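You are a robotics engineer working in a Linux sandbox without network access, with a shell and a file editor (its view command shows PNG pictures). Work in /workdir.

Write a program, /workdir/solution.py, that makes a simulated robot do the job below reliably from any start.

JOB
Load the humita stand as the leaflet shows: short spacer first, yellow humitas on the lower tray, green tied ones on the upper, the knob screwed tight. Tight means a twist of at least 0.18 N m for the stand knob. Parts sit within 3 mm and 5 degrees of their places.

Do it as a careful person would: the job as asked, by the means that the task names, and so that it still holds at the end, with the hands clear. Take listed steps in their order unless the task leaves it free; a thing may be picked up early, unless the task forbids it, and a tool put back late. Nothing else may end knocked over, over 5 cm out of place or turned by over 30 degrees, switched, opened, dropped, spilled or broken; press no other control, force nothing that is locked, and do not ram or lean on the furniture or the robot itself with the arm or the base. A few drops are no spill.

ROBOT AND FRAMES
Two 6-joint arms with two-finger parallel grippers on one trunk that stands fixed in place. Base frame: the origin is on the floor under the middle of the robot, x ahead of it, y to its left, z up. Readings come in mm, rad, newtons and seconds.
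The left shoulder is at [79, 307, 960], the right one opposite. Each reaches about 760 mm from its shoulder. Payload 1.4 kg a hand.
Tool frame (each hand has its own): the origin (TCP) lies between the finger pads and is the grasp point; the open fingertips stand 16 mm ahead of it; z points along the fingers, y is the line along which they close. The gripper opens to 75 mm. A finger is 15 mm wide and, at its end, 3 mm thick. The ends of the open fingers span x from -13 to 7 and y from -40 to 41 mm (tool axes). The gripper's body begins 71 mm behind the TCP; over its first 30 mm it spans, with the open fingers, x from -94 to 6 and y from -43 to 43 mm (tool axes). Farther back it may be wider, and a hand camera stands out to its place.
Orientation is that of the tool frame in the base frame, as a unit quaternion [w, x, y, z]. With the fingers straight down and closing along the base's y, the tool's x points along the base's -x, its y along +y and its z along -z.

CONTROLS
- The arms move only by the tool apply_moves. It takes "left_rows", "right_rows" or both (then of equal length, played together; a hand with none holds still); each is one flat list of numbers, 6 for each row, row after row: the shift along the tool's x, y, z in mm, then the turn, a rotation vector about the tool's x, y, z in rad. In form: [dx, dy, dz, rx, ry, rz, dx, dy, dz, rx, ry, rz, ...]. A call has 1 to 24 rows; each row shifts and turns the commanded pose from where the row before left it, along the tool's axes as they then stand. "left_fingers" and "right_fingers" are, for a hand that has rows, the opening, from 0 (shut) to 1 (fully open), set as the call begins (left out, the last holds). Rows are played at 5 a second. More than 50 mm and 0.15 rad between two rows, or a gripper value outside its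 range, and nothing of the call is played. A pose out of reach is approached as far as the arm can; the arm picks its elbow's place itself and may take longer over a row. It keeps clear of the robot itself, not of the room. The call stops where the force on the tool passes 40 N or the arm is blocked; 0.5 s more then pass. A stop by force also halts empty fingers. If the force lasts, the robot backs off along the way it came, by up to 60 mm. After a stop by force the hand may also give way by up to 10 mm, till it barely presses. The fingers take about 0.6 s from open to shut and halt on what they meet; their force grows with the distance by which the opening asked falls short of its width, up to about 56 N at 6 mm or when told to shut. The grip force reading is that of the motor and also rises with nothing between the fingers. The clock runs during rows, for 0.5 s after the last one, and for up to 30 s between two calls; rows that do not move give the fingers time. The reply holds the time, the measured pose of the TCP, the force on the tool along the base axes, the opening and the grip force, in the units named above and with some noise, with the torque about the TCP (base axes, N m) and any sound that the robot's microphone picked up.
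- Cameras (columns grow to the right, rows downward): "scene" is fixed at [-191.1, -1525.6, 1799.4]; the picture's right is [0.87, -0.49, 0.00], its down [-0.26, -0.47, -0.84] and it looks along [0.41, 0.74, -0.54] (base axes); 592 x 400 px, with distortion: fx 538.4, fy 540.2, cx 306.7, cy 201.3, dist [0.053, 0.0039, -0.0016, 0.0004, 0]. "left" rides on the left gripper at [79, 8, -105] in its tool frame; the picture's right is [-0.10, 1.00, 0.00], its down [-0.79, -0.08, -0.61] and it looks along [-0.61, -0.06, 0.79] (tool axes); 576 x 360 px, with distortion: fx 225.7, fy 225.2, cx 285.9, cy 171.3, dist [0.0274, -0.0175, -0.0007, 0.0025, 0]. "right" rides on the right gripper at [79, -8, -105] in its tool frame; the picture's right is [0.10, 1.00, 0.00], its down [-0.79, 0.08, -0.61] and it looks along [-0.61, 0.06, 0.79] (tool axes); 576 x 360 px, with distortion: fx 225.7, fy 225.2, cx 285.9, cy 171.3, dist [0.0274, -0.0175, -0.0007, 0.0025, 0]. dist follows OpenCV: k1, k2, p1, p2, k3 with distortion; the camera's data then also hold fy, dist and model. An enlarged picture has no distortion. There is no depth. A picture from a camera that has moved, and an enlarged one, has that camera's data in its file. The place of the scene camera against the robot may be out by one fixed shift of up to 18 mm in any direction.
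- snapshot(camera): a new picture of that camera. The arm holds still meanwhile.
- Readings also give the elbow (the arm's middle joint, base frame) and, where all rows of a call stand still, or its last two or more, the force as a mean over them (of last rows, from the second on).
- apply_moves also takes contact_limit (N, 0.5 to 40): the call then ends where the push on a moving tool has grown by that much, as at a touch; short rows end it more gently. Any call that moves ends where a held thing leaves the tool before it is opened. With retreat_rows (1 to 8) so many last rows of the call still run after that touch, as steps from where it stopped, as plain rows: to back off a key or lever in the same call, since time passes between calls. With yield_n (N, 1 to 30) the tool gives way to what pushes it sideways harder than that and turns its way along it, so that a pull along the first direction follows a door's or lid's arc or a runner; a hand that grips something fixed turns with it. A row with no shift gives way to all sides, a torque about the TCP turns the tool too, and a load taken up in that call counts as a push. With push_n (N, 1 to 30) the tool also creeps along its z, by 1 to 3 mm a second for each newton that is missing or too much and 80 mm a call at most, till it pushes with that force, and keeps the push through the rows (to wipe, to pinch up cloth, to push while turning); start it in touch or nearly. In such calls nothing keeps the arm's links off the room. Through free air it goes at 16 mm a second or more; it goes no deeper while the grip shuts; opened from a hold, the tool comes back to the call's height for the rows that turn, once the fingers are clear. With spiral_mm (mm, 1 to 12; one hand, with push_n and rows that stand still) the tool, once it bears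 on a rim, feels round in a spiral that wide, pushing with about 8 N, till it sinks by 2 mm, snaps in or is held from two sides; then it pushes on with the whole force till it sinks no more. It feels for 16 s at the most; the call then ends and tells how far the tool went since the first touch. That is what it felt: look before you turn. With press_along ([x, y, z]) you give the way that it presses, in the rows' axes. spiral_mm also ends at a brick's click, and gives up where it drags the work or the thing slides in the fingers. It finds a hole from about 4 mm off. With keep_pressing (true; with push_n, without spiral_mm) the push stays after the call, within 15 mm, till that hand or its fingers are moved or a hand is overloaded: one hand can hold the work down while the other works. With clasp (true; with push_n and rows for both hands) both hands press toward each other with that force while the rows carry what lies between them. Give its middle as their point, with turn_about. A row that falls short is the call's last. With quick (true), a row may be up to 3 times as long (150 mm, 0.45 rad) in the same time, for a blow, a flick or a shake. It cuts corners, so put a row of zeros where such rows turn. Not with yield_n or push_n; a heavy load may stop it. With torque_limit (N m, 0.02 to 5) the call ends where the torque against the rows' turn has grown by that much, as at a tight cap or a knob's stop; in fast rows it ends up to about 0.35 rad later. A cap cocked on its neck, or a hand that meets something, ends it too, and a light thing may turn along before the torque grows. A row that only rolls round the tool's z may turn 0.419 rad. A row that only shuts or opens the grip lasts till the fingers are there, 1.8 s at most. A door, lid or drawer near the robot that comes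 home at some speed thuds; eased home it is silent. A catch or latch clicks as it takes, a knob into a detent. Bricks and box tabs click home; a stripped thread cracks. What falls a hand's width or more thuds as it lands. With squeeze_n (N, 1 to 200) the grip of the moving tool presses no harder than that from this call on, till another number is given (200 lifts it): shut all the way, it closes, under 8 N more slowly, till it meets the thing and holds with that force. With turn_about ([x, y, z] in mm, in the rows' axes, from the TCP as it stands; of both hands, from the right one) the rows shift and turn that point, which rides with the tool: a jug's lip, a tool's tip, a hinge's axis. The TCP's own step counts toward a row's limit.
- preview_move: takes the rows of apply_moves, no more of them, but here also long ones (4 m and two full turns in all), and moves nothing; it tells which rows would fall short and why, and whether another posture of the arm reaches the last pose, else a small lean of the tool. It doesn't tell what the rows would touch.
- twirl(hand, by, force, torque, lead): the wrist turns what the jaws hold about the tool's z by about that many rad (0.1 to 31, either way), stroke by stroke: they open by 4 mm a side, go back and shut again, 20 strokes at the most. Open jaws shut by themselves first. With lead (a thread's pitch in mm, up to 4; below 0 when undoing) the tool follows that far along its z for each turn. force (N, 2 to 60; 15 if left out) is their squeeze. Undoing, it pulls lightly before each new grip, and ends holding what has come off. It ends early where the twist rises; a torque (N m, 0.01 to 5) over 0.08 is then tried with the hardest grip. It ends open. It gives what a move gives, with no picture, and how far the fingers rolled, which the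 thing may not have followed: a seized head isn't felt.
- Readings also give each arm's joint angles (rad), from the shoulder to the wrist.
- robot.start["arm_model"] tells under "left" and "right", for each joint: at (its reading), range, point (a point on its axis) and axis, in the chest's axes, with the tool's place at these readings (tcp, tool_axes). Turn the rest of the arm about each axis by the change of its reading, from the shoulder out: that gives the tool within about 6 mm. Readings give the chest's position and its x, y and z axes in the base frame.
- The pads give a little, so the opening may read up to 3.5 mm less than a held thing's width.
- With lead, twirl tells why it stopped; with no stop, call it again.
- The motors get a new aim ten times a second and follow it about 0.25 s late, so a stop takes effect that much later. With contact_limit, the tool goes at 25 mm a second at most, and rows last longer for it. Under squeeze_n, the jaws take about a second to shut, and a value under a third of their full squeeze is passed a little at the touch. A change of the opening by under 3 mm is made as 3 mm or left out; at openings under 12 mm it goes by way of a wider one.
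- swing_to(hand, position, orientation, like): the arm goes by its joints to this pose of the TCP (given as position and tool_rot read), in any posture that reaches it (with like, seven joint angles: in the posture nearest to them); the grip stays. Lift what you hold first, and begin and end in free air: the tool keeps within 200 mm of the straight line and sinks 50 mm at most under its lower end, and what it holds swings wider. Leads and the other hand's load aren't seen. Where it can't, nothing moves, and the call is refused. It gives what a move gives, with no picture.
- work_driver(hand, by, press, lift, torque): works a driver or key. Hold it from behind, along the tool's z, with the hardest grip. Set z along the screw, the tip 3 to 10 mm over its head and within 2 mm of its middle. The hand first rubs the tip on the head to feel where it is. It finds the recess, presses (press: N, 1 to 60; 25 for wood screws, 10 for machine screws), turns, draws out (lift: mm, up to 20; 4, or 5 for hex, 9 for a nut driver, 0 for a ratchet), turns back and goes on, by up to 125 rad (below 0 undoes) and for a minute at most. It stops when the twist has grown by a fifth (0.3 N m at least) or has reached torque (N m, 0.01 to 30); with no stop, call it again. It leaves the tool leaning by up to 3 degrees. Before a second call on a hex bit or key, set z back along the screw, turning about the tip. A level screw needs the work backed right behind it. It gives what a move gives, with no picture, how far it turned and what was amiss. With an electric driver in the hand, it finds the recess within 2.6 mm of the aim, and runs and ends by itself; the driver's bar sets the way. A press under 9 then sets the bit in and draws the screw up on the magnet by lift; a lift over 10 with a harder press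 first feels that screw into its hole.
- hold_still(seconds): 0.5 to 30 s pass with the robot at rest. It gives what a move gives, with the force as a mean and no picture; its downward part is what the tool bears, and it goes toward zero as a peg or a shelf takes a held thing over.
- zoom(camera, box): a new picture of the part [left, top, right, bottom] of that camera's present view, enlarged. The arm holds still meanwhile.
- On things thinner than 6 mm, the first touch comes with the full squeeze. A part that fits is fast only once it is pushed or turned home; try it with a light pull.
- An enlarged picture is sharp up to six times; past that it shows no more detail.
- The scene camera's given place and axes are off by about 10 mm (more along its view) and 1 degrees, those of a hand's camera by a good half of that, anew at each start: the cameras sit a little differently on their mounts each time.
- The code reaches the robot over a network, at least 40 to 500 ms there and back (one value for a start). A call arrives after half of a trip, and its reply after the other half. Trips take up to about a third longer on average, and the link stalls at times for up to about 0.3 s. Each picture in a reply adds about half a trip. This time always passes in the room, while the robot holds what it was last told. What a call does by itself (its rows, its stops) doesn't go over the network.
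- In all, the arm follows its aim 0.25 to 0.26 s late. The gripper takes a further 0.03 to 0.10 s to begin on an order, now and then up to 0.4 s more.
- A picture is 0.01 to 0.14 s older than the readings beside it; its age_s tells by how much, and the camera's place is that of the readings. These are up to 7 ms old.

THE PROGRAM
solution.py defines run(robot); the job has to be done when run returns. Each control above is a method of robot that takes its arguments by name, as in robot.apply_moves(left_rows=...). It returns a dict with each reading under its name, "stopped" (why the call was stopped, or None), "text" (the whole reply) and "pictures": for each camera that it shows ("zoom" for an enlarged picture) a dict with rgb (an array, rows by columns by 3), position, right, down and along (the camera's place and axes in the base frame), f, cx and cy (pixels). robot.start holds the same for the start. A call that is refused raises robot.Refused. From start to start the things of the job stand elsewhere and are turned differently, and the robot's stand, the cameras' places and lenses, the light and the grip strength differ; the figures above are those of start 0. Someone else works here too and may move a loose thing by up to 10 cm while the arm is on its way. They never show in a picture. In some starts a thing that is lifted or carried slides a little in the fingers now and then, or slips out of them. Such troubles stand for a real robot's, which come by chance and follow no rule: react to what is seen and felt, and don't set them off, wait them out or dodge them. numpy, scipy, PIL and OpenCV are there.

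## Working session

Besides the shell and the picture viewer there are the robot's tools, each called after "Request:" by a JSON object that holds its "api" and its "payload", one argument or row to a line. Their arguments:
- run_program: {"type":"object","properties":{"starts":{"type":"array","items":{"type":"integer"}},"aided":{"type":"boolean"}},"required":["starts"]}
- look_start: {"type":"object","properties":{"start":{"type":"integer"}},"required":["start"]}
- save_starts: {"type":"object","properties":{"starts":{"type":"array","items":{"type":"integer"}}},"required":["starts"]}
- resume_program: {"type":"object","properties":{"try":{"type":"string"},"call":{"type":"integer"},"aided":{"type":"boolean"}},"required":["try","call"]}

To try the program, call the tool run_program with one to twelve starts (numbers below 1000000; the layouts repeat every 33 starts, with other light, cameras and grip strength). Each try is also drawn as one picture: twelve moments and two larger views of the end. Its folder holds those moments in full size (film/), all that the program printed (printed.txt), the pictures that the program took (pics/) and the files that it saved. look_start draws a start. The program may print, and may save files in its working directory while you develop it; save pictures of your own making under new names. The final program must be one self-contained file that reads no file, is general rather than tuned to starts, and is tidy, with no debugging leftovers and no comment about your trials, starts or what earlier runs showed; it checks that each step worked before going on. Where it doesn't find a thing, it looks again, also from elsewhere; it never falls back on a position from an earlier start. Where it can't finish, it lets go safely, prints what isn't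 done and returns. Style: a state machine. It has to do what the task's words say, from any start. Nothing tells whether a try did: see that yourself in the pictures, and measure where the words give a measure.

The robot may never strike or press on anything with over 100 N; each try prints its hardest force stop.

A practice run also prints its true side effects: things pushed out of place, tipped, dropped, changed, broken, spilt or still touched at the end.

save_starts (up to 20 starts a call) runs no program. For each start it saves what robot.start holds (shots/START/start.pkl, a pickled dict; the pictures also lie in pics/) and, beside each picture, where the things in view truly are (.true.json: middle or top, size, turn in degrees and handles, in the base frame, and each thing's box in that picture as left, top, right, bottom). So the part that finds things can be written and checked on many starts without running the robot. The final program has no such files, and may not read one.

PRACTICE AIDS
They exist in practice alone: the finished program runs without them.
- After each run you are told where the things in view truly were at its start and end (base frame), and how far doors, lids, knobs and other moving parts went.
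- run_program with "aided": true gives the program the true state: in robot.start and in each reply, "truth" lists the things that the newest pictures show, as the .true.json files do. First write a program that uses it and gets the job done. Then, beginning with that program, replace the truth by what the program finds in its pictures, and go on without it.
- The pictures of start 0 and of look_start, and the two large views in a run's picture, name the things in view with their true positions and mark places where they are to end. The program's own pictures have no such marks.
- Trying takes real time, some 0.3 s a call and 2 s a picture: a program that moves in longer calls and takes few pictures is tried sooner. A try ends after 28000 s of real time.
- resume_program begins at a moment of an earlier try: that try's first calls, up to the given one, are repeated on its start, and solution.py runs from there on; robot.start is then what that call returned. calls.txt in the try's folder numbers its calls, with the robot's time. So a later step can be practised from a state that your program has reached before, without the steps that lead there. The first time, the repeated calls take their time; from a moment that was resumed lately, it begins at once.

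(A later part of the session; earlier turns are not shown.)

```bash
cd /workdir && cat src/p1* src/p2*
```

```text
"""Load the humita stand: short spacer, tray, yellow humitas, long spacer, tray, green humitas, knob.

Lengths are in mm, angles in rad, forces in N. Poses are 4 x 4 matrices in the base frame.
"""
import collections
import copy
import functools
import itertools

import cv2
import numpy as np
from scipy.optimize import least_squares
from scipy.spatial import cKDTree
from scipy.spatial.transform import Rotation

# ---------------------------------------------------------------- poses

deg = np.radians
norm = np.linalg.norm
UP = np.array([0.0, 0.0, 1.0])


def pose(position=(0, 0, 0), turn=(0, 0, 0)):
    """Pose from a position and a rotation vector."""
    T = np.eye(4)
    T[:3, :3] = cv2.Rodrigues(np.array(turn, float))[0]
    T[:3, 3] = position
    return T


def shift(x=0.0, y=0.0, z=0.0):
    T = np.zeros(np.broadcast(x, y, z).shape + (4, 4)) + np.eye(4)
    T[..., 0, 3], T[..., 1, 3], T[..., 2, 3] = x, y, z
    return T


def spin(axis, angle):
    """Turn about the x (0), y (1) or z (2) axis; the angle may be an array."""
    T = np.zeros(np.shape(angle) + (4, 4)) + np.eye(4)
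    i, j = (axis + 1) % 3, (axis + 2) % 3
    T[..., i, i] = T[..., j, j] = np.cos(angle)
    T[..., j, i] = np.sin(angle)
    T[..., i, j] = -np.sin(angle)
    return T


def inv(T):
    return np.linalg.inv(T)


def apply(T, points):
    return np.asarray(points, float) @ np.swapaxes(T[..., :3, :3], -1, -2) + (
        T[..., None, :3, 3] if T.ndim > 2 else T[:3, 3])


def turn_of(T):
    return Rotation.from_matrix(T[..., :3, :3]).as_rotvec()


def yaw_of(T):
    return np.arctan2(T[..., 1, 0] - T[..., 0, 1], T[..., 0, 0] + T[..., 1, 1])


def tilt_of(T):
    return np.arccos(np.clip(T[..., 2, 2], -1, 1))


def upright(x, y, z, yaw=0.0):
    return shift(x, y, z) @ spin(2, yaw)


def pointing(azimuth, tilt):
    """Tool orientation: fingers down, leaning by tilt toward the azimuth, closing level."""
    return spin(2, azimuth) @ spin(1, np.pi - np.asarray(tilt))


def heading(vector):
    return np.arctan2(vector[..., 1], vector[..., 0])


def wrap(angle, period=2 * np.pi):
    return (angle + period / 2) % period - period / 2


def ring(radius, z=0.0, count=48):
    a = np.arange(count) * 2 * np.pi / count
    return np.c_[radius * np.cos(a), radius * np.sin(a), np.full(count, z)]


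def grid(*axes):
    """All combinations of the axes' values, as one flat array for each axis."""
    return [g.ravel() for g in np.meshgrid(*axes, indexing='ij')]


# ---------------------------------------------------------------- kinematics
# Joints: azimuth, shoulder, elbow, wrist pitch, wrist yaw, roll; the same signs on both arms.

SIGN = {'left': 1, 'right': -1}
UPPER, FORE, WRIST, ELBOW_BEND = 264.0, 252.25, 74.0, 0.24
WRIST_IN_TOOL = np.array([-44.04, 0.0, -166.3])
PINCH = np.array([-1.0, 0.0, 9.0])      # the middle of the fingertips' pads, in the tool's frame
Q_MIN = np.array([-2.0, -1.2, 0.55, -1.5, -1.45, -2.02])
Q_MAX = np.array([2.0, 1.95, 2.8, 1.49, 1.45, 2.0])
COMMAND_MIN, COMMAND_MAX = Q_MIN - (0, 0, 0.22, 0.03, 0.05, 0.03), Q_MAX + (0, 0.05, 0.1, 0.03, 0.05, 0.04)


def shoulder(side):
    return np.array([60.0, 300.0 * SIGN[side], 960.0])


def chain(side, q):
    """Frames of the six joints and of the tool."""
    q = np.moveaxis(np.asarray(q, float), -1, 0)
    frames = [shift(*shoulder(side)) @ spin(2, q[0])]
    frames.append(frames[-1] @ shift(x=20) @ spin(1, q[1]))
    frames.append(frames[-1] @ shift(z=UPPER) @ spin(1, q[2] - ELBOW_BEND))
    frames.append(frames[-1] @ shift(z=FORE) @ spin(1, q[3] + ELBOW_BEND))
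    frames.append(frames[-1] @ shift(z=WRIST) @ spin(0, q[4]))
    frames.append(frames[-1] @ spin(2, q[5]))
    return frames + [frames[-1] @ shift(*-WRIST_IN_TOOL)]


def forward(side, q):
    return chain(side, q)[-1]


def inverse(side, T):
    """Joints for a tool pose; a pose beyond reach gives an elbow angle below its range."""
    w = T[..., :3, 3] + T[..., :3, :3] @ WRIST_IN_TOOL - shoulder(side)
    azimuth = np.arctan2(w[..., 1], w[..., 0])
    M = spin(2, -azimuth) @ T
    pitch = np.arctan2(M[..., 0, 2], M[..., 2, 2]) % (2 * np.pi)
    r = np.hypot(w[..., 0], w[..., 1]) - 20 - WRIST * np.sin(pitch)
    z = w[..., 2] - WRIST * np.cos(pitch)
    c = (r * r + z * z - UPPER ** 2 - FORE ** 2) / (2 * UPPER * FORE)
    bend = np.arccos(np.clip(c, -1, 0.995))
    lift = np.arctan2(r, z) - np.arctan2(FORE * np.sin(bend), UPPER + FORE * np.cos(bend))
    return np.stack([azimuth, lift, bend + ELBOW_BEND - c * (c > 0.995), pitch - lift - bend - ELBOW_BEND,
                     -np.arcsin(np.clip(M[..., 1, 2], -1, 1)), np.arctan2(M[..., 1, 0], M[..., 1, 1])], -1)


def jacobian(side, q, point=(0, 0, 0)):
    """Shift (rows 0-2) of a point of the tool, and turn (rows 3-5), for each joint's motion."""
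    frames = chain(side, q)
    tip = frames[-1][..., :3, :3] @ np.array(point, float) + frames[-1][..., :3, 3]
    axes = [F[..., :3, k] for F, k in zip(frames, (2, 1, 1, 1, 0, 2))]
    return np.stack([np.concatenate([np.cross(a, tip - F[..., :3, 3]), a], -1)
                     for F, a in zip(frames, axes)], -1)


def joint_room(q):
    """Least distance of the joints from the ends of their ranges."""
    return np.minimum(q - Q_MIN, Q_MAX - q).min(-1)


# ---------------------------------------------------------------- the arm's true pose

CAMERA_MOUNT = {'left': pose((79.3, 7.7, -104.2), (-0.496, -0.548, 1.602)),
                'right': pose((79.1, -7.7, -104.0), (-0.533, -0.484, 1.4155))}
STIFFNESS = np.array([80, 80, 80, 10, 10, 10.0])                 # N m / rad
FRICTION = np.array([5.5, 7, 7.5, 10.8, 11, 10.5]) * 1e-3        # lag of a moving joint without load
FRICTION_GROWTH = np.array([0, 1.7, 1.7, 8, 8, 0]) * 1e-3        # and for each N m that it bears
DROOP = np.array([0, 3.4, 3.3, -1, 0, 0]) * 1e-3
BACKLASH = np.array([2.7, 1.5, 0.8, 1.4, 1.8, 0.9]) * 1e-3
MOST_SAG = 62.0                                                  # a greater lead of the command counts as a blocked arm
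HEAVY = 2.0                                                      # from this weight on, a load bends the arm much
MID_POSTURE = np.array([0, 0.7, 1.3, 0.9, 0, 0])


class Calibration:
    """How the true tool and camera poses follow from an arm's joint readings."""

    PARTS = dict(base_turn=[0.015] * 3, base_shift=[15.0] * 3, mount_turn=[0.012] * 3,
                 mount_shift=[4.0] * 3, offset=[1e-4] + [0.045] * 5, gain=[0.005] * 5 + [0.001],
                 sag=[1e-6, 0.001, 0.001, 0.01, 0.01, 0.003], backlash=[0.0005] * 6)
    SPREAD = np.concatenate(list(PARTS.values()))

    def __init__(self, side, x=None):
        self.side = side
        self.x = np.zeros(len(self.SPREAD)) if x is None else x
        ends = np.cumsum([len(v) for v in self.PARTS.values()])
        self.part = dict(zip(self.PARTS, np.split(self.x * self.SPREAD, ends[:-1])))
        centre = shoulder(side) + (400, 0, -150)
        self.base = pose(centre + self.part['base_shift'], self.part['base_turn']) @ shift(*-centre)
        self.mount = pose(self.part['mount_shift'], self.part['mount_turn']) @ CAMERA_MOUNT[side]

    def torque(self, q):
        """Rough torque of the arm's own weight at each joint."""
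        hand = -0.009 * jacobian(self.side, q, (-34, 0, -96))[..., 2, :]
        fore = 2.5 * np.sin(q[..., 1] + q[..., 2] - ELBOW_BEND)
        hand[..., 1] += fore + 6.2 * np.sin(q[..., 1])
        hand[..., 2] += fore
        return hand

    def error(self, q, torque, play):
        p = self.part
        return (p['offset'] + p['gain'] * (q - MID_POSTURE) + p['sag'] * torque
                - (BACKLASH + p['backlash']) * play)

    def tool(self, q, play=0.0, torque=None):
        torque = self.torque(q) if torque is None else torque
        return self.base @ forward(self.side, q + self.error(q, torque, play))

    def joints(self, T, play=0.0):
        """Joint readings at which the tool truly has pose T."""
        true = inverse(self.side, inv(self.base) @ T)
        q = true - self.part['offset']
        return true - self.error(q, self.torque(q), play)


# ---------------------------------------------------------------- moving an arm

class Trouble(Exception):
    """A step did not work out as it should."""


class Unseen(Trouble):
    """A thing does not show where it should."""


class Cramped(Trouble):
    """There is too little room for what is to be done."""


def play_after(play, path):
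    """Where the joints sit in their backlash once they have gone this way."""
    for step in np.diff(path, axis=0):
        play = np.clip(play + step / np.maximum(BACKLASH, 0.002), -1, 1)
    return play


class Arm:
    """Joint-space control of one soft arm, with its friction and the sag under a load made good."""

    def __init__(self, robot, side):
        self.robot, self.side = robot, side
        self.cal = Calibration(side)
        self.q = None
        self.play = np.zeros(6)             # where each joint sits in its backlash, -1 to 1
        self.weight = 0.0                   # of what the hand holds
        self.push = np.zeros(3)             # the force that the hand is to exert besides
        self.held = None
        self.opening = 75.0
        self.failures = []                  # tool poses of the grasps that have not led to their end
        self.samples, self.table_colour = [], None      # pictures of the table, and its colour in them
        self.read(robot.start)
        self.command = self.q.copy()
        self.anchored = False               # whether the robot's own aim is known to equal the command

    def read(self, reply):
        side, s = self.side, SIGN[self.side]
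        j = reply[side + '_joint angles']
        q = np.array([-s * j[0], j[1], j[3], j[4], -s * (j[5] - np.pi / 2), -s * j[6]])
        J = jacobian(side, q)[:3]
        miss = reply[side + '_position'] - forward(side, q)[:3, 3]
        q += J.T @ np.linalg.solve(J @ J.T + 200.0 ** 2 * np.eye(3), miss)
        if self.q is not None:
            self.play = play_after(self.play, [self.q, q])
        self.q = q
        self.force = np.array(reply[side + '_contact_force'])
        self.moment = np.array(reply[side + '_moment'])
        self.width = reply[side + '_gripper_width']
        self.clock = reply['clock']
        self.reply = reply

    @property
    def tool(self):
        return self.cal.tool(self.q, self.play)

    def load(self, q):
        """Torque at each joint from the push, and from as much of the held weight as the arm can bear."""
        J = jacobian(self.side, q)[..., :3, :] * 1e-3
        give = norm(J @ (J[..., 2, :] / STIFFNESS)[..., None], axis=-2) * 1e3
        return -np.minimum(self.weight, MOST_SAG / give) * J[..., 2, :] - self.push @ J

    def sag(self, q):
        """What the command needs beyond the joints' angles to hold them there, friction apart."""
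        return -self.load(q) / STIFFNESS - DROOP

    def friction(self, q):
        return FRICTION + FRICTION_GROWTH * np.abs(self.cal.torque(q) + self.load(q))

    @property
    def lag(self):
        """How far the command is ahead of the joints, beyond what the load explains."""
        return self.command - self.q - self.sag(self.q)

    def anchor(self):
        """Give the arm an absolute aim, so that the commanded pose is known from here on."""
        aim = np.clip(self.command if self.anchored else self.q + self.sag(self.q), COMMAND_MIN, COMMAND_MAX)
        T, s = forward(self.side, aim), SIGN[self.side]
        x, y, z, w = Rotation.from_matrix(T[:3, :3]).as_quat().tolist()
        like = np.array([-s * aim[0], aim[1], 0, aim[2], aim[3], np.pi / 2 - s * aim[4], -s * aim[5]])
        try:
            self.read(self.robot.swing_to(hand=self.side, position=T[:3, 3].tolist(),
                                          orientation=[w, x, y, z], like=like.tolist()))
        except self.robot.Refused:
            return
        self.command, self.anchored = aim, not self.reply['stopped']

    def send(self, commands, wait=0, opening=None, **options):
        """Play joint commands as rows. Returns why the arm did not get through them, or None."""
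        if not self.anchored:
            self.anchor()
        steps = []
        for q in np.clip(np.reshape(commands, (-1, 6)), COMMAND_MIN, COMMAND_MAX):
            before = steps[-1] if steps else self.command
            move = inv(forward(self.side, before)) @ forward(self.side, q)
            count = int(max(norm(move[:3, 3]) / 44, norm(turn_of(move)) / 0.135)) + 1
            steps += [before + (q - before) * k / count for k in range(1, count + 1)]
        steps += [steps[-1] if steps else self.command] * wait
        if opening is not None:
            self.opening = opening
            options[self.side + '_fingers'] = float(np.clip(opening / 75, 0, 1))
        for part in np.array_split(steps, (len(steps) + 23) // 24):
            poses = forward(self.side, np.vstack([self.command, part]))
            moves = inv(poses[:-1]) @ poses[1:]
            rows = np.round(np.c_[moves[:, :3, 3], turn_of(moves)], 7)
            self.read(self.robot.apply_moves(**{self.side + '_rows': rows.ravel().tolist()}, **options))
            self.command = part[-1]
            why = self.reply['stopped'] or next((key for key in self.reply if 'out of reach' in key), None)
            if why:
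                self.command, self.anchored = self.q.copy(), False
                return why
        return None

    def commands(self, rows):
        """Commands that draw the joints, against their friction, through these angles."""
        lead, last, commands = self.lag, self.q.copy(), []
        for q, sag, friction in zip(rows, self.sag(rows), self.friction(rows)):
            moved = np.abs(q - last) > 0.0015
            lead = np.where(moved, 0.95 * friction * np.sign(q - last), lead)
            last = np.where(moved, q, last)
            commands.append(last + lead + sag)
        return commands

    def follow(self, waypoints, speed=200.0, wait=0, **options):
        """Move through joint waypoints, starting and ending gently."""
        if not self.anchored:
            self.anchor()
        path = np.vstack([self.q, waypoints])
        fine = np.vstack([np.linspace(a, b, 6, endpoint=False) for a, b in zip(path, path[1:])] + [path[-1]])
        length = np.r_[0, np.cumsum(np.maximum(norm(np.diff(forward(self.side, fine)[:, :3, 3], axis=0), axis=1),
                                               norm(np.diff(fine, axis=0), axis=1) * 200) + 1e-6)]
        count = int(length[-1] / (speed / 5)) + 1
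        weights = np.ones(count + 2 * (count > 1))
        weights[0], weights[-1] = 0.6, 0.25
        weights[-2:-1] = 0.6
        marks = np.cumsum(weights) / weights.sum() * length[-1]
        rows = np.stack([np.interp(marks, length, fine[:, j]) for j in range(6)], -1)
        play, why = self.play, self.send(self.commands(rows), wait, **options)
        if not why:
            self.play = play_after(play, np.vstack([path[0], rows + np.outer(marks / marks[-1], self.q - rows[-1])]))
        return why

    def through(self, poses):
        """Joint waypoints for a series of tool poses that begins near the present one."""
        q = self.cal.joints(poses, self.play)
        return self.cal.joints(poses, np.clip(self.play + (q - self.q) / np.maximum(2 * BACKLASH, 0.004), -1, 1))

    def leant(self, T, point=PINCH):
        """T, with the fingers leant outward about a point as far as the stretched arm needs to get there."""
        tip = apply(T, point)
        pivot = upright(*tip, heading(tip - shoulder(self.side)))
        poses = pivot @ spin(1, -deg(np.arange(0, 7.1, 0.25))) @ inv(pivot) @ T
        elbow = self.cal.joints(poses)[:, 2]
        return poses[np.argmax(elbow >= min(Q_MIN[2] + 0.02, elbow.max()))]

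    def glide(self, T, speed=60.0, wait=0, **options):
        """Move the tool in a straight line."""
        start, T = self.tool, self.leant(T)
        turn, way = turn_of(inv(start) @ T), T[:3, 3] - start[:3, 3]
        count = int(max(norm(way) / 12, norm(turn) / 0.1)) + 1
        path = self.through(np.array([shift(*way * k / count) @ start @ pose(turn=turn * k / count)
                                      for k in range(1, count + 1)]))
        if joint_room(path).min() < -0.17:
            raise Trouble('a pose is out of reach')
        why = self.follow(path, speed, wait, **options)
        if why and 'out of reach' in why:
            why = self.follow(path[norm(path - self.q, axis=1).argmin():], speed, wait, **options)
        self.check_hold()
        if why and 'out of reach' not in why:
            raise Trouble('the %s arm was stopped: %s' % (self.side, why))

    def miss(self, T, point=(0, 0, 0), axes=3):
        """How far a point of the tool is from where it would be at pose T; with two axes, height apart."""
        return norm((apply(T, point) - apply(self.tool, point))[:axes])

    def reaches(self, poses):
        return joint_room(self.cal.joints(np.array([self.leant(T) for T in poses]))).min() > -0.05

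    def settle(self, T, level=0.8, height=1.5, turn=deg(1.0), point=(0, 0, 0), tries=6):
        """Correct the tool's pose till a point of it is within the tolerances. True on success."""
        scale = 1 / np.array([level, level, height, turn, turn, turn])
        boost, T = np.zeros(6), self.leant(T, point)
        for attempt in range(tries + 1):
            now = self.tool
            miss = np.r_[apply(T, point) - apply(now, point), turn_of(T @ inv(now))] * scale
            if max(norm(miss[:2]), abs(miss[2]), norm(miss[3:])) < 1:
                return True
            if attempt < tries:
                lag, friction, before = self.lag, self.friction(self.q), self.q.copy()
                step = self.best_step(jacobian(self.side, self.q, point) * scale[:, None], miss)
                way = np.sign(step)
                slack = np.where(way * lag > 0.5 * friction, 0.5, 1) * np.maximum(0, 0.85 * friction - way * lag)
                step += way * BACKLASH * (1 - way * self.play)
                most = 1.5 * friction + 0.008
                self.send([self.q + step + self.sag(self.q) + np.clip(lag + way * (slack + boost), -most, most)], 1)
                stuck = (way != 0) & (way * (self.q - before) < 0.3 * np.abs(step))
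                boost = np.where(stuck, boost + 0.08 * friction, 0)
        return False

    def best_step(self, J, miss):
        """Joint step that promises the least miss, given that each joint that moves is a little off."""
        best, best_cost, lag = np.zeros(6), np.inf, self.lag
        for use in np.array(list(itertools.product((False, True), repeat=6))[1:]):
            step = np.zeros(6)
            step[use] = np.linalg.lstsq(J[:, use], miss, rcond=None)[0]
            doubt = np.where(step * lag > 0, 0.0014, 0.0024) * use
            cost = norm(J @ step - miss) ** 2 + norm(J * doubt) ** 2
            if cost < best_cost and step[2] >= min(0, Q_MIN[2] - 0.02 - self.q[2]):
                best, best_cost = step, cost
        return best

    def rest(self, rows=2, **options):
        return self.send([], rows, **options)

    def check_hold(self):
        """Raise Trouble if the fingers are no longer as far apart as the held thing is wide."""
        if self.held and 'left the tool' in (self.reply['stopped'] or ''):
            self.rest(5)
        if self.held and self.width < 0.6 * GRIPS[self.held.kind].width:
            raise Trouble('the %s is not in the hand' % self.part_with().kind)

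    def part_with(self):
        """Count the hand as empty. Returns what it held."""
        thing, self.held, self.weight, self.push = self.held, None, 0.0, np.zeros(3)
        thing.grasp = None
        return thing
```

```bash
cd /workdir && cat src/p3* src/p4*
```

```text
# ---------------------------------------------------------------- pictures

HAND_PICTURE = (576, 360)


class View:
    """One undistorted picture, with the arm's state when it was taken."""

    def __init__(self, picture, arm=None):
        self.rgb = np.asarray(picture['rgb'])
        self.f, self.centre = picture['f'], np.array([picture['cx'], picture['cy']])
        self.size = np.array(self.rgb.shape[1::-1])
        self.arm, self.layers, self.screens = arm, {}, []       # screens: convex clouds that bar the view
        self.given = shift(*picture['position'])
        U, _, V = np.linalg.svd(np.array([picture['right'], picture['down'], picture['along']]).T)
        self.given[:3, :3] = U @ V
        if arm:
            self.q = inverse(arm.side, self.given @ inv(CAMERA_MOUNT[arm.side]))
            self.play = np.clip(arm.play + (self.q - arm.q) / 0.004, -1, 1)
            self.width = arm.width
        self.update()

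    def update(self):
        """Take over the arm's newest calibration."""
        if self.arm:
            self.tool = self.arm.cal.tool(self.q, self.play)
            self.camera = self.tool @ self.arm.cal.mount
        else:
            self.camera = self.given
        self.eye = self.camera[:3, 3]

    def move(self, T):
        """Count the picture as taken from a pose that is moved by T."""
        self.tool, self.camera = T @ self.tool, T @ self.camera
        self.eye = self.camera[:3, 3]

    def depth(self, points):
        return (np.asarray(points, float) - self.eye) @ self.camera[:3, 2]

    def project(self, points):
        p = (np.asarray(points, float) - self.eye) @ self.camera[:3, :3]
        return self.centre + self.f * p[..., :2] / np.maximum(p[..., 2:], 1.0)

    def sharpness(self, points):
        """Pixels a millimetre on level ground at these points."""
        far = norm(points - self.eye, axis=-1)
        return self.f / far * np.sqrt(np.abs(self.eye[2] - points[..., 2]) / far)

    def pitched(self, T, angle):
        """The pose in which a thing that shows at T on the table would appear, were the camera pitched by an angle."""
        true = self.camera @ spin(0, angle)
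        ray = true[:3, :3] @ apply(inv(self.camera), T[:3, 3])
        return self.camera @ inv(true) @ upright(*self.eye + ray * (TABLE - self.eye[2]) / ray[2], yaw_of(T))

    def flatten(self, image, plane, xs, ys, fill=0):
        """The image as it lies on the z = 0 plane of a pose; rows are ys, columns xs."""
        X, Y = np.meshgrid(xs, ys)
        uv = self.project(apply(plane, np.stack([X, Y, 0 * X], -1))).astype('f4')
        return cv2.remap(image, uv[..., 0], uv[..., 1], cv2.INTER_LINEAR, borderValue=fill)


def photograph(arm, points=None):
    """A picture from the hand's camera, enlarged round the given points."""
    size = np.array(HAND_PICTURE)
    centre, half = size / 2, size / 2
    if points is not None:
        lens = arm.robot.start['pictures'][arm.side]
        p = apply(inv(arm.tool @ arm.cal.mount), points)
        uv = np.clip(lens['f'] * p[:, :2] / np.maximum(p[:, 2:], 1) + (lens['cx'], lens['cy']), 0, size)
        half = size / 2 * np.clip((np.ptp(uv, axis=0) / size).max(), 1 / 6, 1)
        centre = np.clip((uv.min(0) + uv.max(0)) / 2, half, size - half)
    box = np.round(np.r_[centre - half, centre + half]).astype(int)
    return View(arm.robot.zoom(camera=arm.side, box=box.tolist())['pictures']['zoom'], arm)


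# ---------------------------------------------------------------- the trays' holes as a marker

TABLE = 740.0
TRAY_FLOOR = 3.3
HOLES = np.vstack([ring(12.0 * k, TRAY_FLOOR, n) for k, n in enumerate((12, 16, 24, 28, 36, 40, 48, 56), 2)])
HOLE_RADIUS = norm(HOLES[:, :2], axis=1)


def dark_spots(view, plane):
    """Centres of small dark spots on a plane, and a map of the nearness to one (1 mm a cell)."""
    cell, blur = 0.5, 3.0
    axis = np.arange(-175, 175, cell)
    grey = view.flatten(view.rgb.astype('f4').mean(2), plane, axis, axis)
    smooth = cv2.GaussianBlur(np.log(grey + 8), (0, 0), blur)
    xx, yy, xy = (cv2.Sobel(smooth, cv2.CV_32F, *order) / 4 for order in ((2, 0), (0, 2), (1, 1)))
    pit = ((xx + yy) / 2 - np.hypot((xx - yy) / 2, xy)) * blur ** 2
    peaks = (pit == cv2.dilate(pit, np.ones((9, 9)))) & (pit > 0.05)
    peaks[[0, -1]] = peaks[:, [0, -1]] = False
    y, x = np.nonzero(peaks)

    def between(a, b, c):
        return np.clip(0.5 * (a - c) / (a - 2 * b + c - 1e-9), -1, 1)

    spots = np.c_[axis[x] + cell * between(pit[y, x - 1], pit[y, x], pit[y, x + 1]),
                  axis[y] + cell * between(pit[y - 1, x], pit[y, x], pit[y + 1, x])]
    away = np.minimum(cv2.distanceTransform((~peaks).astype('u1'), cv2.DIST_L2, 5) * cell, 20)
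    return spots, np.exp(-(away[::2, ::2] / 2.2) ** 2)


def match_holes(spots, nearness, span, scales):
    """Pair the spots with the pattern of holes: (holes found, their spots, the homography)."""
    middle, guesses = len(nearness) // 2, []
    inner = HOLES[HOLE_RADIUS < (61 if len(scales) > 1 else 97), :2]
    for scale, yaw in zip(*grid(scales, deg(np.arange(-45, 45, 3 if len(scales) > 1 else 1.5)))):
        A = scale * spin(2, yaw)[:2, :2]
        votes = sum(nearness[y - span:y + span, x - span:x + span]
                    for x, y in np.round(inner @ A.T).astype(int) + middle)
        y, x = np.unravel_index(votes.argmax(), votes.shape)
        guesses.append((votes.max(), np.block([[A, np.array([[x - span], [y - span]])], [0, 0, 1]])))
    tree, best = cKDTree(spots), (np.zeros(0, int), None, None)
    for _, H in sorted(guesses, key=lambda g: -g[0])[:20]:
        for reach, tolerance in ((49, 4), (61, 3), (73, 3), (85, 2.5), (97, 2), (109, 1.5), (109, 1)):
            holes = HOLES[HOLE_RADIUS < reach, :2]
            away, index = tree.query(cv2.perspectiveTransform(holes[None], H)[0])
            found = np.nonzero(away < tolerance)[0]
            if len(found) < 14:
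                continue
            if reach < 70:
                H[:2] = np.linalg.lstsq(np.c_[holes[found], np.ones(len(found))], spots[index[found]], rcond=None)[0].T
            else:
                better = cv2.findHomography(holes[found], spots[index[found]])[0]
                H = H if better is None else better
        if len(found) > len(best[0]):
            best = (found, spots[index[found]], H)
    return best


def find_tray(view, guess, span=12, least=45):
    """A tray's pose from its holes, and how many were seen; its yaw is the one nearest the guess."""
    plane = guess @ shift(z=TRAY_FLOOR)
    spots, nearness = dark_spots(view, plane)
    if len(spots) < least:
        return None, 0
    found, seen, H = match_holes(spots, nearness, span, (0.93, 1, 1.07) if span > 20 else (1,))
    if len(found) < max(least, 0.4 * (norm(spots, axis=1) < 110).sum()):
        return None, 0
    rays = apply(inv(view.camera) @ plane, np.c_[seen, np.zeros(len(seen))])
    start = guess @ upright(H[0, 2], H[1, 2], 0, np.arctan2(H[1, 0] - H[0, 1], H[0, 0] + H[1, 1]))

    def misses(x):
        p = apply(inv(view.camera) @ start @ pose(x[:3], x[3:] / 100), HOLES[found])
        return (p[:, :2] - rays[:, :2] / rays[:, 2:] * p[:, 2:]).ravel()

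    fit = least_squares(misses, np.zeros(6), loss='soft_l1', f_scale=0.1)
    if np.median(np.abs(fit.fun)) > 0.22:
        return None, 0
    return start @ pose(fit.x[:3], fit.x[3:] / 100), len(found)


class Calibrator:
    """Fits both arms' calibrations, and the poses of trays at rest, to the sightings of those trays."""

    def __init__(self, arms):
        self.arms = arms
        self.markers = []       # [pose, whether it lies flat on the table]
        self.sightings = []     # (view, marker's index, its pose in the camera's frame, holes seen)

    def add_marker(self, T, on_table):
        self.markers.append([upright(*T[:2, 3], TABLE, yaw_of(T)) if on_table else T, on_table])
        return len(self.markers) - 1

    def add(self, view, marker, T, count):
        self.sightings.append((view, marker, inv(view.camera) @ T, count))

    def count(self, arm):
        return sum(view.arm is arm for view, *_ in self.sightings)

    def solve(self):
        """Returns the misses of the sightings, in units of what is usual."""
        size, groups = len(Calibration.SPREAD), []
        for arm in self.arms:
            own = [s for s in self.sightings if s[0].arm is arm]
            if own:
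                q, seen = np.array([s[0].q for s in own]), np.array([s[2] for s in own])
                doubt = np.sqrt(1 + (norm(seen[:, :3, 3], axis=1) / 400) ** 4 + 40 / np.array([s[3] for s in own]))
                groups.append((arm, q, np.array([s[0].play for s in own]), arm.cal.torque(q),
                               [s[1] for s in own], seen, doubt))
        free = np.array([(1, 1, 0, 0, 0, 1) if flat else (1,) * 6 for _, flat in self.markers])

        def markers(x):
            moves = x[size * len(groups):].reshape(-1, 6) * free
            return np.array([T @ pose(m[:3], m[3:] / 200) for (T, _), m in zip(self.markers, moves)])

        def misses(x):
            back, parts = inv(markers(x)), []
            for k, (arm, q, play, torque, index, seen, doubt) in enumerate(groups):
                cal = Calibration(arm.side, x[k * size:(k + 1) * size])
                D = back[index] @ cal.tool(q, play, torque) @ cal.mount @ seen
                turn = np.c_[D[:, 2, 1] - D[:, 1, 2], D[:, 0, 2] - D[:, 2, 0], D[:, 1, 0] - D[:, 0, 1]] / 2
                parts.append(np.c_[D[:, :3, 3] / 0.35, turn / 0.0012] / doubt[:, None])
            return np.vstack(parts)

        def cost(x):
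            return np.r_[(misses(x) * trust[:, None]).ravel(), x[:size * len(groups)], x[size * len(groups):] * 1e-3]

        x = np.concatenate([g[0].cal.x for g in groups] + [np.zeros(free.size)])
        trust = np.ones(len(self.sightings))
        for _ in range(3):
            r = cost(x)
            J = np.array([cost(x + 1e-4 * e) - r for e in np.eye(len(x))]).T / 1e-4
            x = x - np.linalg.lstsq(J, r, rcond=None)[0]
            trust = 1 / np.sqrt(1 + (misses(x) ** 2).mean(1) / 6)
        left = misses(x)
        for marker, T in zip(self.markers, markers(x)):
            marker[0] = T
        for k, group in enumerate(groups):
            group[0].cal = Calibration(group[0].side, x[k * size:(k + 1) * size])
        return left


# ---------------------------------------------------------------- things, and the room they take

ROD_TOP = 146.0
MARGIN = 3.0        # the least gap that is planned between the hand's rough outline and other things
HUMITAS = ('yellow humita', 'green humita')
SPACERS = ('short spacer', 'long spacer')
SMALL = HUMITAS + SPACERS + ('knob',)
COUNTS = {'board': 2, 'tray': 2, 'foot': 1, 'yellow humita': 4, 'green humita': 4, 'knob': 1, 'long spacer': 1,
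          'short spacer': 1}
# Upright prisms with rounded corners: half length, half width, radius, height.
SHAPES = {'foot': [(0, 0, 70, 10), (0, 0, 7.5, ROD_TOP)], 'tray': [(0, 0, 119, 11), (0, 0, 14, 30)],
          'short spacer': [(0, 0, 12, 22)], 'long spacer': [(0, 0, 12, 36)], 'knob': [(0, 0, 18, 33)],
          'yellow humita': [(35, 12, 10, 25)], 'green humita': [(35, 12, 10, 25)], 'board': [(160, 52.5, 0, 6)]}
POCKETS = spin(2, np.arange(4) * np.pi / 2) @ upright(74.5, 0, TRAY_FLOOR, np.pi / 2)
FENCES = [(0, -26, 30, 1.25), (0, 26, 30, 1.25), (-48.5, 0, 1.25, 15), (48.5, 0, 1.25, 15)]     # middle, half sizes
TABLE_PRISM = (0, 0, 0, 5000, 5000, 0, TABLE)
BODY_PRISMS = [(0, 0, 0, 150, 435, 0, 855), (60, 300, 0, 0, 0, 55, 990), (60, -300, 0, 0, 0, 55, 990)]


class Thing:
    """A loose thing; its pose has the origin in the middle of its underside."""

    def __init__(self, kind, T):
        self.kind, self.pose = kind, T
        self.height = SHAPES[kind][-1][3]
        self.grasp = None       # the tool's pose in the thing's frame, while it is held
        self.fitted = False     # whether it has its place on the stand
        self.tries = 0          # how often it has been laid in a pocket, or turned on the rod

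    @property
    def xy(self):
        return self.pose[:2, 3]

    def prisms(self, T=None):
        """Rows of x, y, yaw, half length, half width, radius, top."""
        T = self.pose if T is None else T
        return [(T[0, 3], T[1, 3], yaw_of(T), a, b, r, T[2, 3] + h) for a, b, r, h in SHAPES[self.kind]]

    @property
    def on_table(self):
        return self.pose[2, 3] < TABLE + 10

    def rim(self, z=0.0, grow=0.0):
        """Points round its footprint, in its own frame."""
        a, b, r, _ = SHAPES[self.kind][0]
        points = ring(r + grow + 1e-3, z, 12 if r < 30 else 36) @ spin(2, 0.01)[:3, :3]
        points[:, :2] += np.sign(points[:, :2]) * (a, b)
        return np.vstack([points, (points + np.roll(points, 1, 0)) / 2]) if a else points

    def hull(self, margin=0.0, T=None):
        """Points round its body, in the base frame."""
        points = np.vstack([self.rim(0, margin), self.rim(min(self.height, 36), margin)])
        return apply(self.pose if T is None else T, points)

    def underside(self):
        """Spheres (x, y, z, radius) that stand for it while it is carried."""
        rim = self.rim()
        scales = np.arange(1, 0, -20 / norm(rim[0]))
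        points = np.vstack([rim * s for s in scales])
        return np.c_[points, np.zeros(len(points))]


def side_gap(x, y, prism):
    """Level distance of points from a prism; negative inside."""
    px, py, yaw, length, width, radius = map(float, prism[:6])
    dx, dy = x - px, y - py
    if not length:
        return np.sqrt(dx * dx + dy * dy) - radius
    c, s = float(np.cos(yaw)), float(np.sin(yaw))
    u, v = np.abs(dx * c + dy * s) - length, np.abs(dy * c - dx * s) - width
    return np.sqrt(np.maximum(u, 0) ** 2 + np.maximum(v, 0) ** 2) + np.minimum(np.maximum(u, v), 0) - radius


def side_gaps(points, prisms):
    """Level distance of each point from the nearest prism."""
    x, y = (np.array(points[..., k], 'f4') for k in range(2))
    return functools.reduce(np.minimum, (side_gap(x, y, prism) for prism in prisms), np.full(x.shape, np.inf, 'f4'))


def gaps(points, prisms, far=100.0):
    """Distance of each point from the nearest prism, as far as it is less than far."""
    x, y, z = (np.array(points[..., k], 'f4') for k in range(3))
    least, low, high = np.full(x.shape, far, 'f4'), (x.min(), y.min()), (x.max(), y.max())
    lowest = z.min()
    for prism in prisms:
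        if (lowest < prism[6] + far and norm(np.clip(prism[:2], low, high) - prism[:2])
                < np.hypot(prism[3], prism[4]) + prism[5] + far):
            side, above = side_gap(x, y, prism), z - float(prism[6])
            least = np.minimum(least, np.sqrt(np.maximum(side, 0) ** 2 + np.maximum(above, 0) ** 2)
                               + np.minimum(np.maximum(side, above), 0))
    return least


def sphere_gap(spheres, prisms):
    """Least gap between a set of spheres and the prisms."""
    return (gaps(spheres, prisms) - spheres[..., 3]).min(-1)


def hidden(eye, points, prisms):
    """Whether the line of sight from an eye to each point passes through one of the prisms."""
    way = eye[..., None, :] - points
    return gaps(points[:, None] + np.geomspace(0.003, 0.9, 60)[:, None] * way[..., None, :], prisms, 2).min(-1) < 1


def carry(T, spheres):
    centres = apply(T, spheres[:, :3])
    return np.concatenate([centres, np.broadcast_to(spheres[:, 3:], centres.shape[:-1] + (1,))], -1)


# A finger's cross-sections: z, its edge at -x, its thickness.
FINGER = np.array([(16, -13, 3), (8, -17, 5), (0, -23, 7), (-10, -31, 10), (-20, -40, 13), (-35, -55, 17),
                   (-50, -70, 21), (-62, -94, 23)], float)


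def finger_points(opening, side):
    return np.array([(x, side * (opening / 2 + y), z) for z, back, thick in FINGER
                     for x, y in ((7, 0), (7, thick), ((7 + back) / 2, thick), (back, thick / 2), (back, 0))])


@functools.lru_cache(64)
def hand_spheres(side, opening):
    fingers = np.vstack([finger_points(opening, 1), finger_points(opening, -1)])
    body = [(x, y, -78, 15) for x in (-82, -57, -32, -7) for y in (-30, -10, 10, 30)]
    motor = [(-44, 0, z, 30) for z in (-110, -140)]
    camera = [(x, 4 * SIGN[side], -122, 9) for x in (5, 25, 45, 62)] + [(90, 8 * SIGN[side], -121, 19)]
    return np.vstack([np.c_[fingers, np.zeros(len(fingers))], body, motor, camera])


def arm_spheres(side, T, opening):
    """Spheres that cover hand, wrist and forearm at these tool poses."""
    frames = chain(side, inverse(side, T))
    return np.concatenate([carry(T, hand_spheres(side, opening)),
                           carry(frames[4], np.array([(-55, 0, 0, 36), (0, 0, 0, 36)], float)),
                           carry(frames[2], np.array([(0, 0, z, 42) for z in (100, 150, 200, FORE)]))], -2)


def body_gap(side, q):
    """Gap between the hand and the robot's own body, as the robot reckons it from its readings."""
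    return sphere_gap(carry(forward(side, q), hand_spheres(side, 75)[-17:]), BODY_PRISMS)


class World:
    """What is known of the table: its things and how far back it is free."""

    def __init__(self, things=(), back=520.0, corners=None, margin=MARGIN):
        self.things, self.back, self.corners = list(things), back, corners
        self.margin = margin

    def changed(self, without=(), plus=()):
        """A world to plan in, with some things taken away and others added."""
        return World([t for t in self.things if t not in without] + list(plus), self.back, self.corners, self.margin)

    def inside_table(self, points):
        """How far points lie inside the table top's edges."""
        along = np.roll(self.corners, -1, 0) - self.corners
        inward = along[:, ::-1] * (1, -1) / norm(along, axis=1, keepdims=True)
        inward *= np.sign(((self.corners.mean(0) - self.corners) * inward).sum(1, keepdims=True))
        return (points[..., :2] @ inward.T - (self.corners * inward).sum(1)).min(-1)

    def support(self, kind, T):
        """Height at which a thing rests here, and whether it lies aslant on a board's edge."""
        boards, tray = [b.prisms()[0] for b in self.of('board')], self.top_tray()
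        if tray and kind in SMALL and norm(T[:2, 3] - tray.xy) < 112 and T[2, 3] > TABLE + 20:
            return apply(tray.pose, apply(inv(tray.pose), T[:3, 3]) * (1, 1, 0) + TRAY_FLOOR * UP)[2], True
        if kind == 'board' or not boards:
            return TABLE, False
        rim = Thing(kind, T).rim(grow=-4)
        share = (side_gaps(apply(T, np.vstack([rim, 0.6 * rim, 0.3 * rim])), boards) < 0).mean()
        if kind not in HUMITAS:
            return TABLE + 6 * (share > 0.5), False
        return TABLE + min(6, 40 * share, 2.5 + 6 * share), 0 < share < 0.7

    def of(self, *kinds):
        return [t for t in self.things if t.kind in kinds]

    def loose(self, *kinds):
        return [t for t in self.of(*kinds) if not t.fitted]

    @property
    def begun(self):
        return any(t.fitted for t in self.things)

    def on_stand(self):
        return [t for t in self.things if t.kind == 'foot' or not t.on_table]

    def top_tray(self):
        return max((t for t in self.of('tray') if t.fitted), key=lambda t: t.pose[2, 3], default=None)

    def move_stand(self, T):
        """Give the foot a new pose, and all that it carries with it."""
        move = T @ inv(self.of('foot')[0].pose)
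        for thing in self.on_stand():
            thing.pose = move @ thing.pose

    def move_top_tray(self, T):
        """Give the top tray a new pose; the stand beneath shifts with it, and what lies on it also turns."""
        tray = self.top_tray()
        self.move_stand(shift(*T[:2, 3] - tray.xy) @ self.of('foot')[0].pose)
        move, floor = T @ inv(tray.pose), tray.pose[2, 3] - 10
        for thing in [tray] + [t for t in self.of(*HUMITAS) if t.pose[2, 3] > floor]:
            thing.pose = move @ thing.pose

    def prisms(self, without=()):
        room = [TABLE_PRISM, *BODY_PRISMS, (self.back + 525, 0, 0, 500, 2000, 0, TABLE + 70),
                (self.back + 560, 0, 0, 500, 2000, 0, 1500)]
        return room + [p for t in self.things if t not in without for p in t.prisms()]

    def clearance(self, arm, T, opening, without=(), held=None):
        """Least gap between the arm, with what it holds, and everything else."""
        spheres = arm_spheres(arm.side, T, opening)
        if held:
            spheres = np.concatenate([spheres, carry(T @ inv(held.grasp), held.underside())], -2)
        return sphere_gap(spheres, self.prisms(tuple(without) + (held,)))

    def raised(self, arm, T, z, slope=0.45):
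        """T at another height, drawn toward the shoulder as far as the arm needs; far loads are lifted aslant."""
        inward = (shoulder(arm.side) - T[:3, 3]) * (1, 1, 0)
        least = max(0, min(slope * (z - T[2, 3]), norm(inward) - 550)) * (arm.weight > HEAVY)
        poses = shift(*((least + np.arange(0, 260, 6.0)) * inward[:, None] / norm(inward))) @ shift(z=z - T[2, 3]) @ T
        elbow = arm.cal.joints(poses)[:, 2]
        return poses[np.argmax(elbow > min(Q_MIN[2] + 0.1, max(arm.cal.joints(T)[2], Q_MIN[2]) - 0.02))]

    def route(self, arm, T, margin=16.0):
        """Joint waypoints to T: up, across and down, as low as is safe."""
        start, width = arm.tool, max(arm.width, arm.opening)
        ends = self.clearance(arm, np.array([start, T]), width, held=arm.held)
        across = np.r_[np.zeros(4), np.ones(24), np.zeros(5)][:, None]
        heights = np.arange(min(start[2, 3], T[2, 3]), 1120, 15)
        for share, slope, z in itertools.product((1, 0.5, 0.1), (0.45, 0), heights):
            a, b = self.raised(arm, start, max(z, start[2, 3]), slope), self.raised(arm, T, max(z, T[2, 3]), 0)
            q = arm.cal.joints(np.array([start + (a - start) * k / 5 for k in range(1, 6)]
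                                        + [b + (T - b) * k / 5 for k in range(6)]))
            path = np.clip(np.vstack([q[:4], np.linspace(q[4], q[5], 24), q[6:]]), Q_MIN - 0.02, Q_MAX + 0.02)
            poses = arm.cal.tool(path)
            way = norm(poses[:, None, :3, 3] - [start[:3, 3], T[:3, 3]], axis=2)
            need = np.minimum(margin, (ends - 1.5 + 0.5 * way * across).min(1))
            need = np.minimum(need, share * need + self.margin - MARGIN)
            if (self.clearance(arm, poses, width, held=arm.held) > need).all():
                return path
        raise Cramped('no free way for the %s arm' % arm.side)

    def barriers(self, T):
        """Prisms of the fences, the hub and the rod, if they may hide a part of a thing at this pose."""
        tray = self.top_tray()
        if not tray or T[2, 3] < tray.pose[2, 3] - 10:
            return []
        fences = [(*apply(P, (x, y, 0))[:2], yaw_of(P), a, b, 0, apply(P, (x, y, 8))[2])
                  for P in tray.pose @ POCKETS for x, y, a, b in FENCES]
        return fences + [t.prisms()[-1] for t in [tray] + self.of('foot') if norm(t.xy - T[:2, 3]) > 20]

    def viewpoint(self, arm, target, distance, steep, turn=0.0, without=(), spread=15.0):
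        """Tool pose from which the camera sees a point above the fingers, and the cost of that compromise.

        Best is the given distance and elevation, from the side of the shoulder turned by turn."""
        bearing = heading(target - shoulder(arm.side))
        far, rise, side, ahead = grid(distance * np.array([0.8, 1, 1.25, 1.6]), deg(np.arange(20, 81, 10)),
                                      deg(np.arange(-75, 76, 15)), deg([11, 18, 25]))
        turned = pointing(bearing + side, np.pi / 2 - rise - ahead)
        eye = target - far[:, None] * np.c_[np.cos(rise) * np.cos(bearing + side),
                                            np.cos(rise) * np.sin(bearing + side), -np.sin(rise)]
        poses = shift(*(eye - apply(turned, [arm.cal.mount[:3, 3]])[:, 0]).T) @ turned
        q = arm.cal.joints(poses)
        cost = (np.abs(np.log(far / distance)) * 2 + np.abs(rise - steep) * 2 + np.abs(side - turn) * 1.5
                + np.abs(ahead - deg(18)) + norm(q - arm.q, axis=1) * 0.15 + 100 * (joint_room(q) < 0.05)
                + 100 * (body_gap(arm.side, q) < 15))
        best = np.argsort(cost)[:120]
        points = target + ring(spread, 0, 8)
        seen = apply(inv(poses[best] @ arm.cal.mount), points)
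        prisms = [p for t in self.things if t not in without for p in t.prisms()] + BODY_PRISMS
        lost = hidden(eye[best], points, prisms) | (seen[..., 1] < -0.7 * seen[..., 2])
        cost = cost[best] + 100 * (self.clearance(arm, poses[best], 75, held=arm.held) < 20) + 4 * lost.mean(1)
        return poses[best[cost.argmin()]], cost.min()
```

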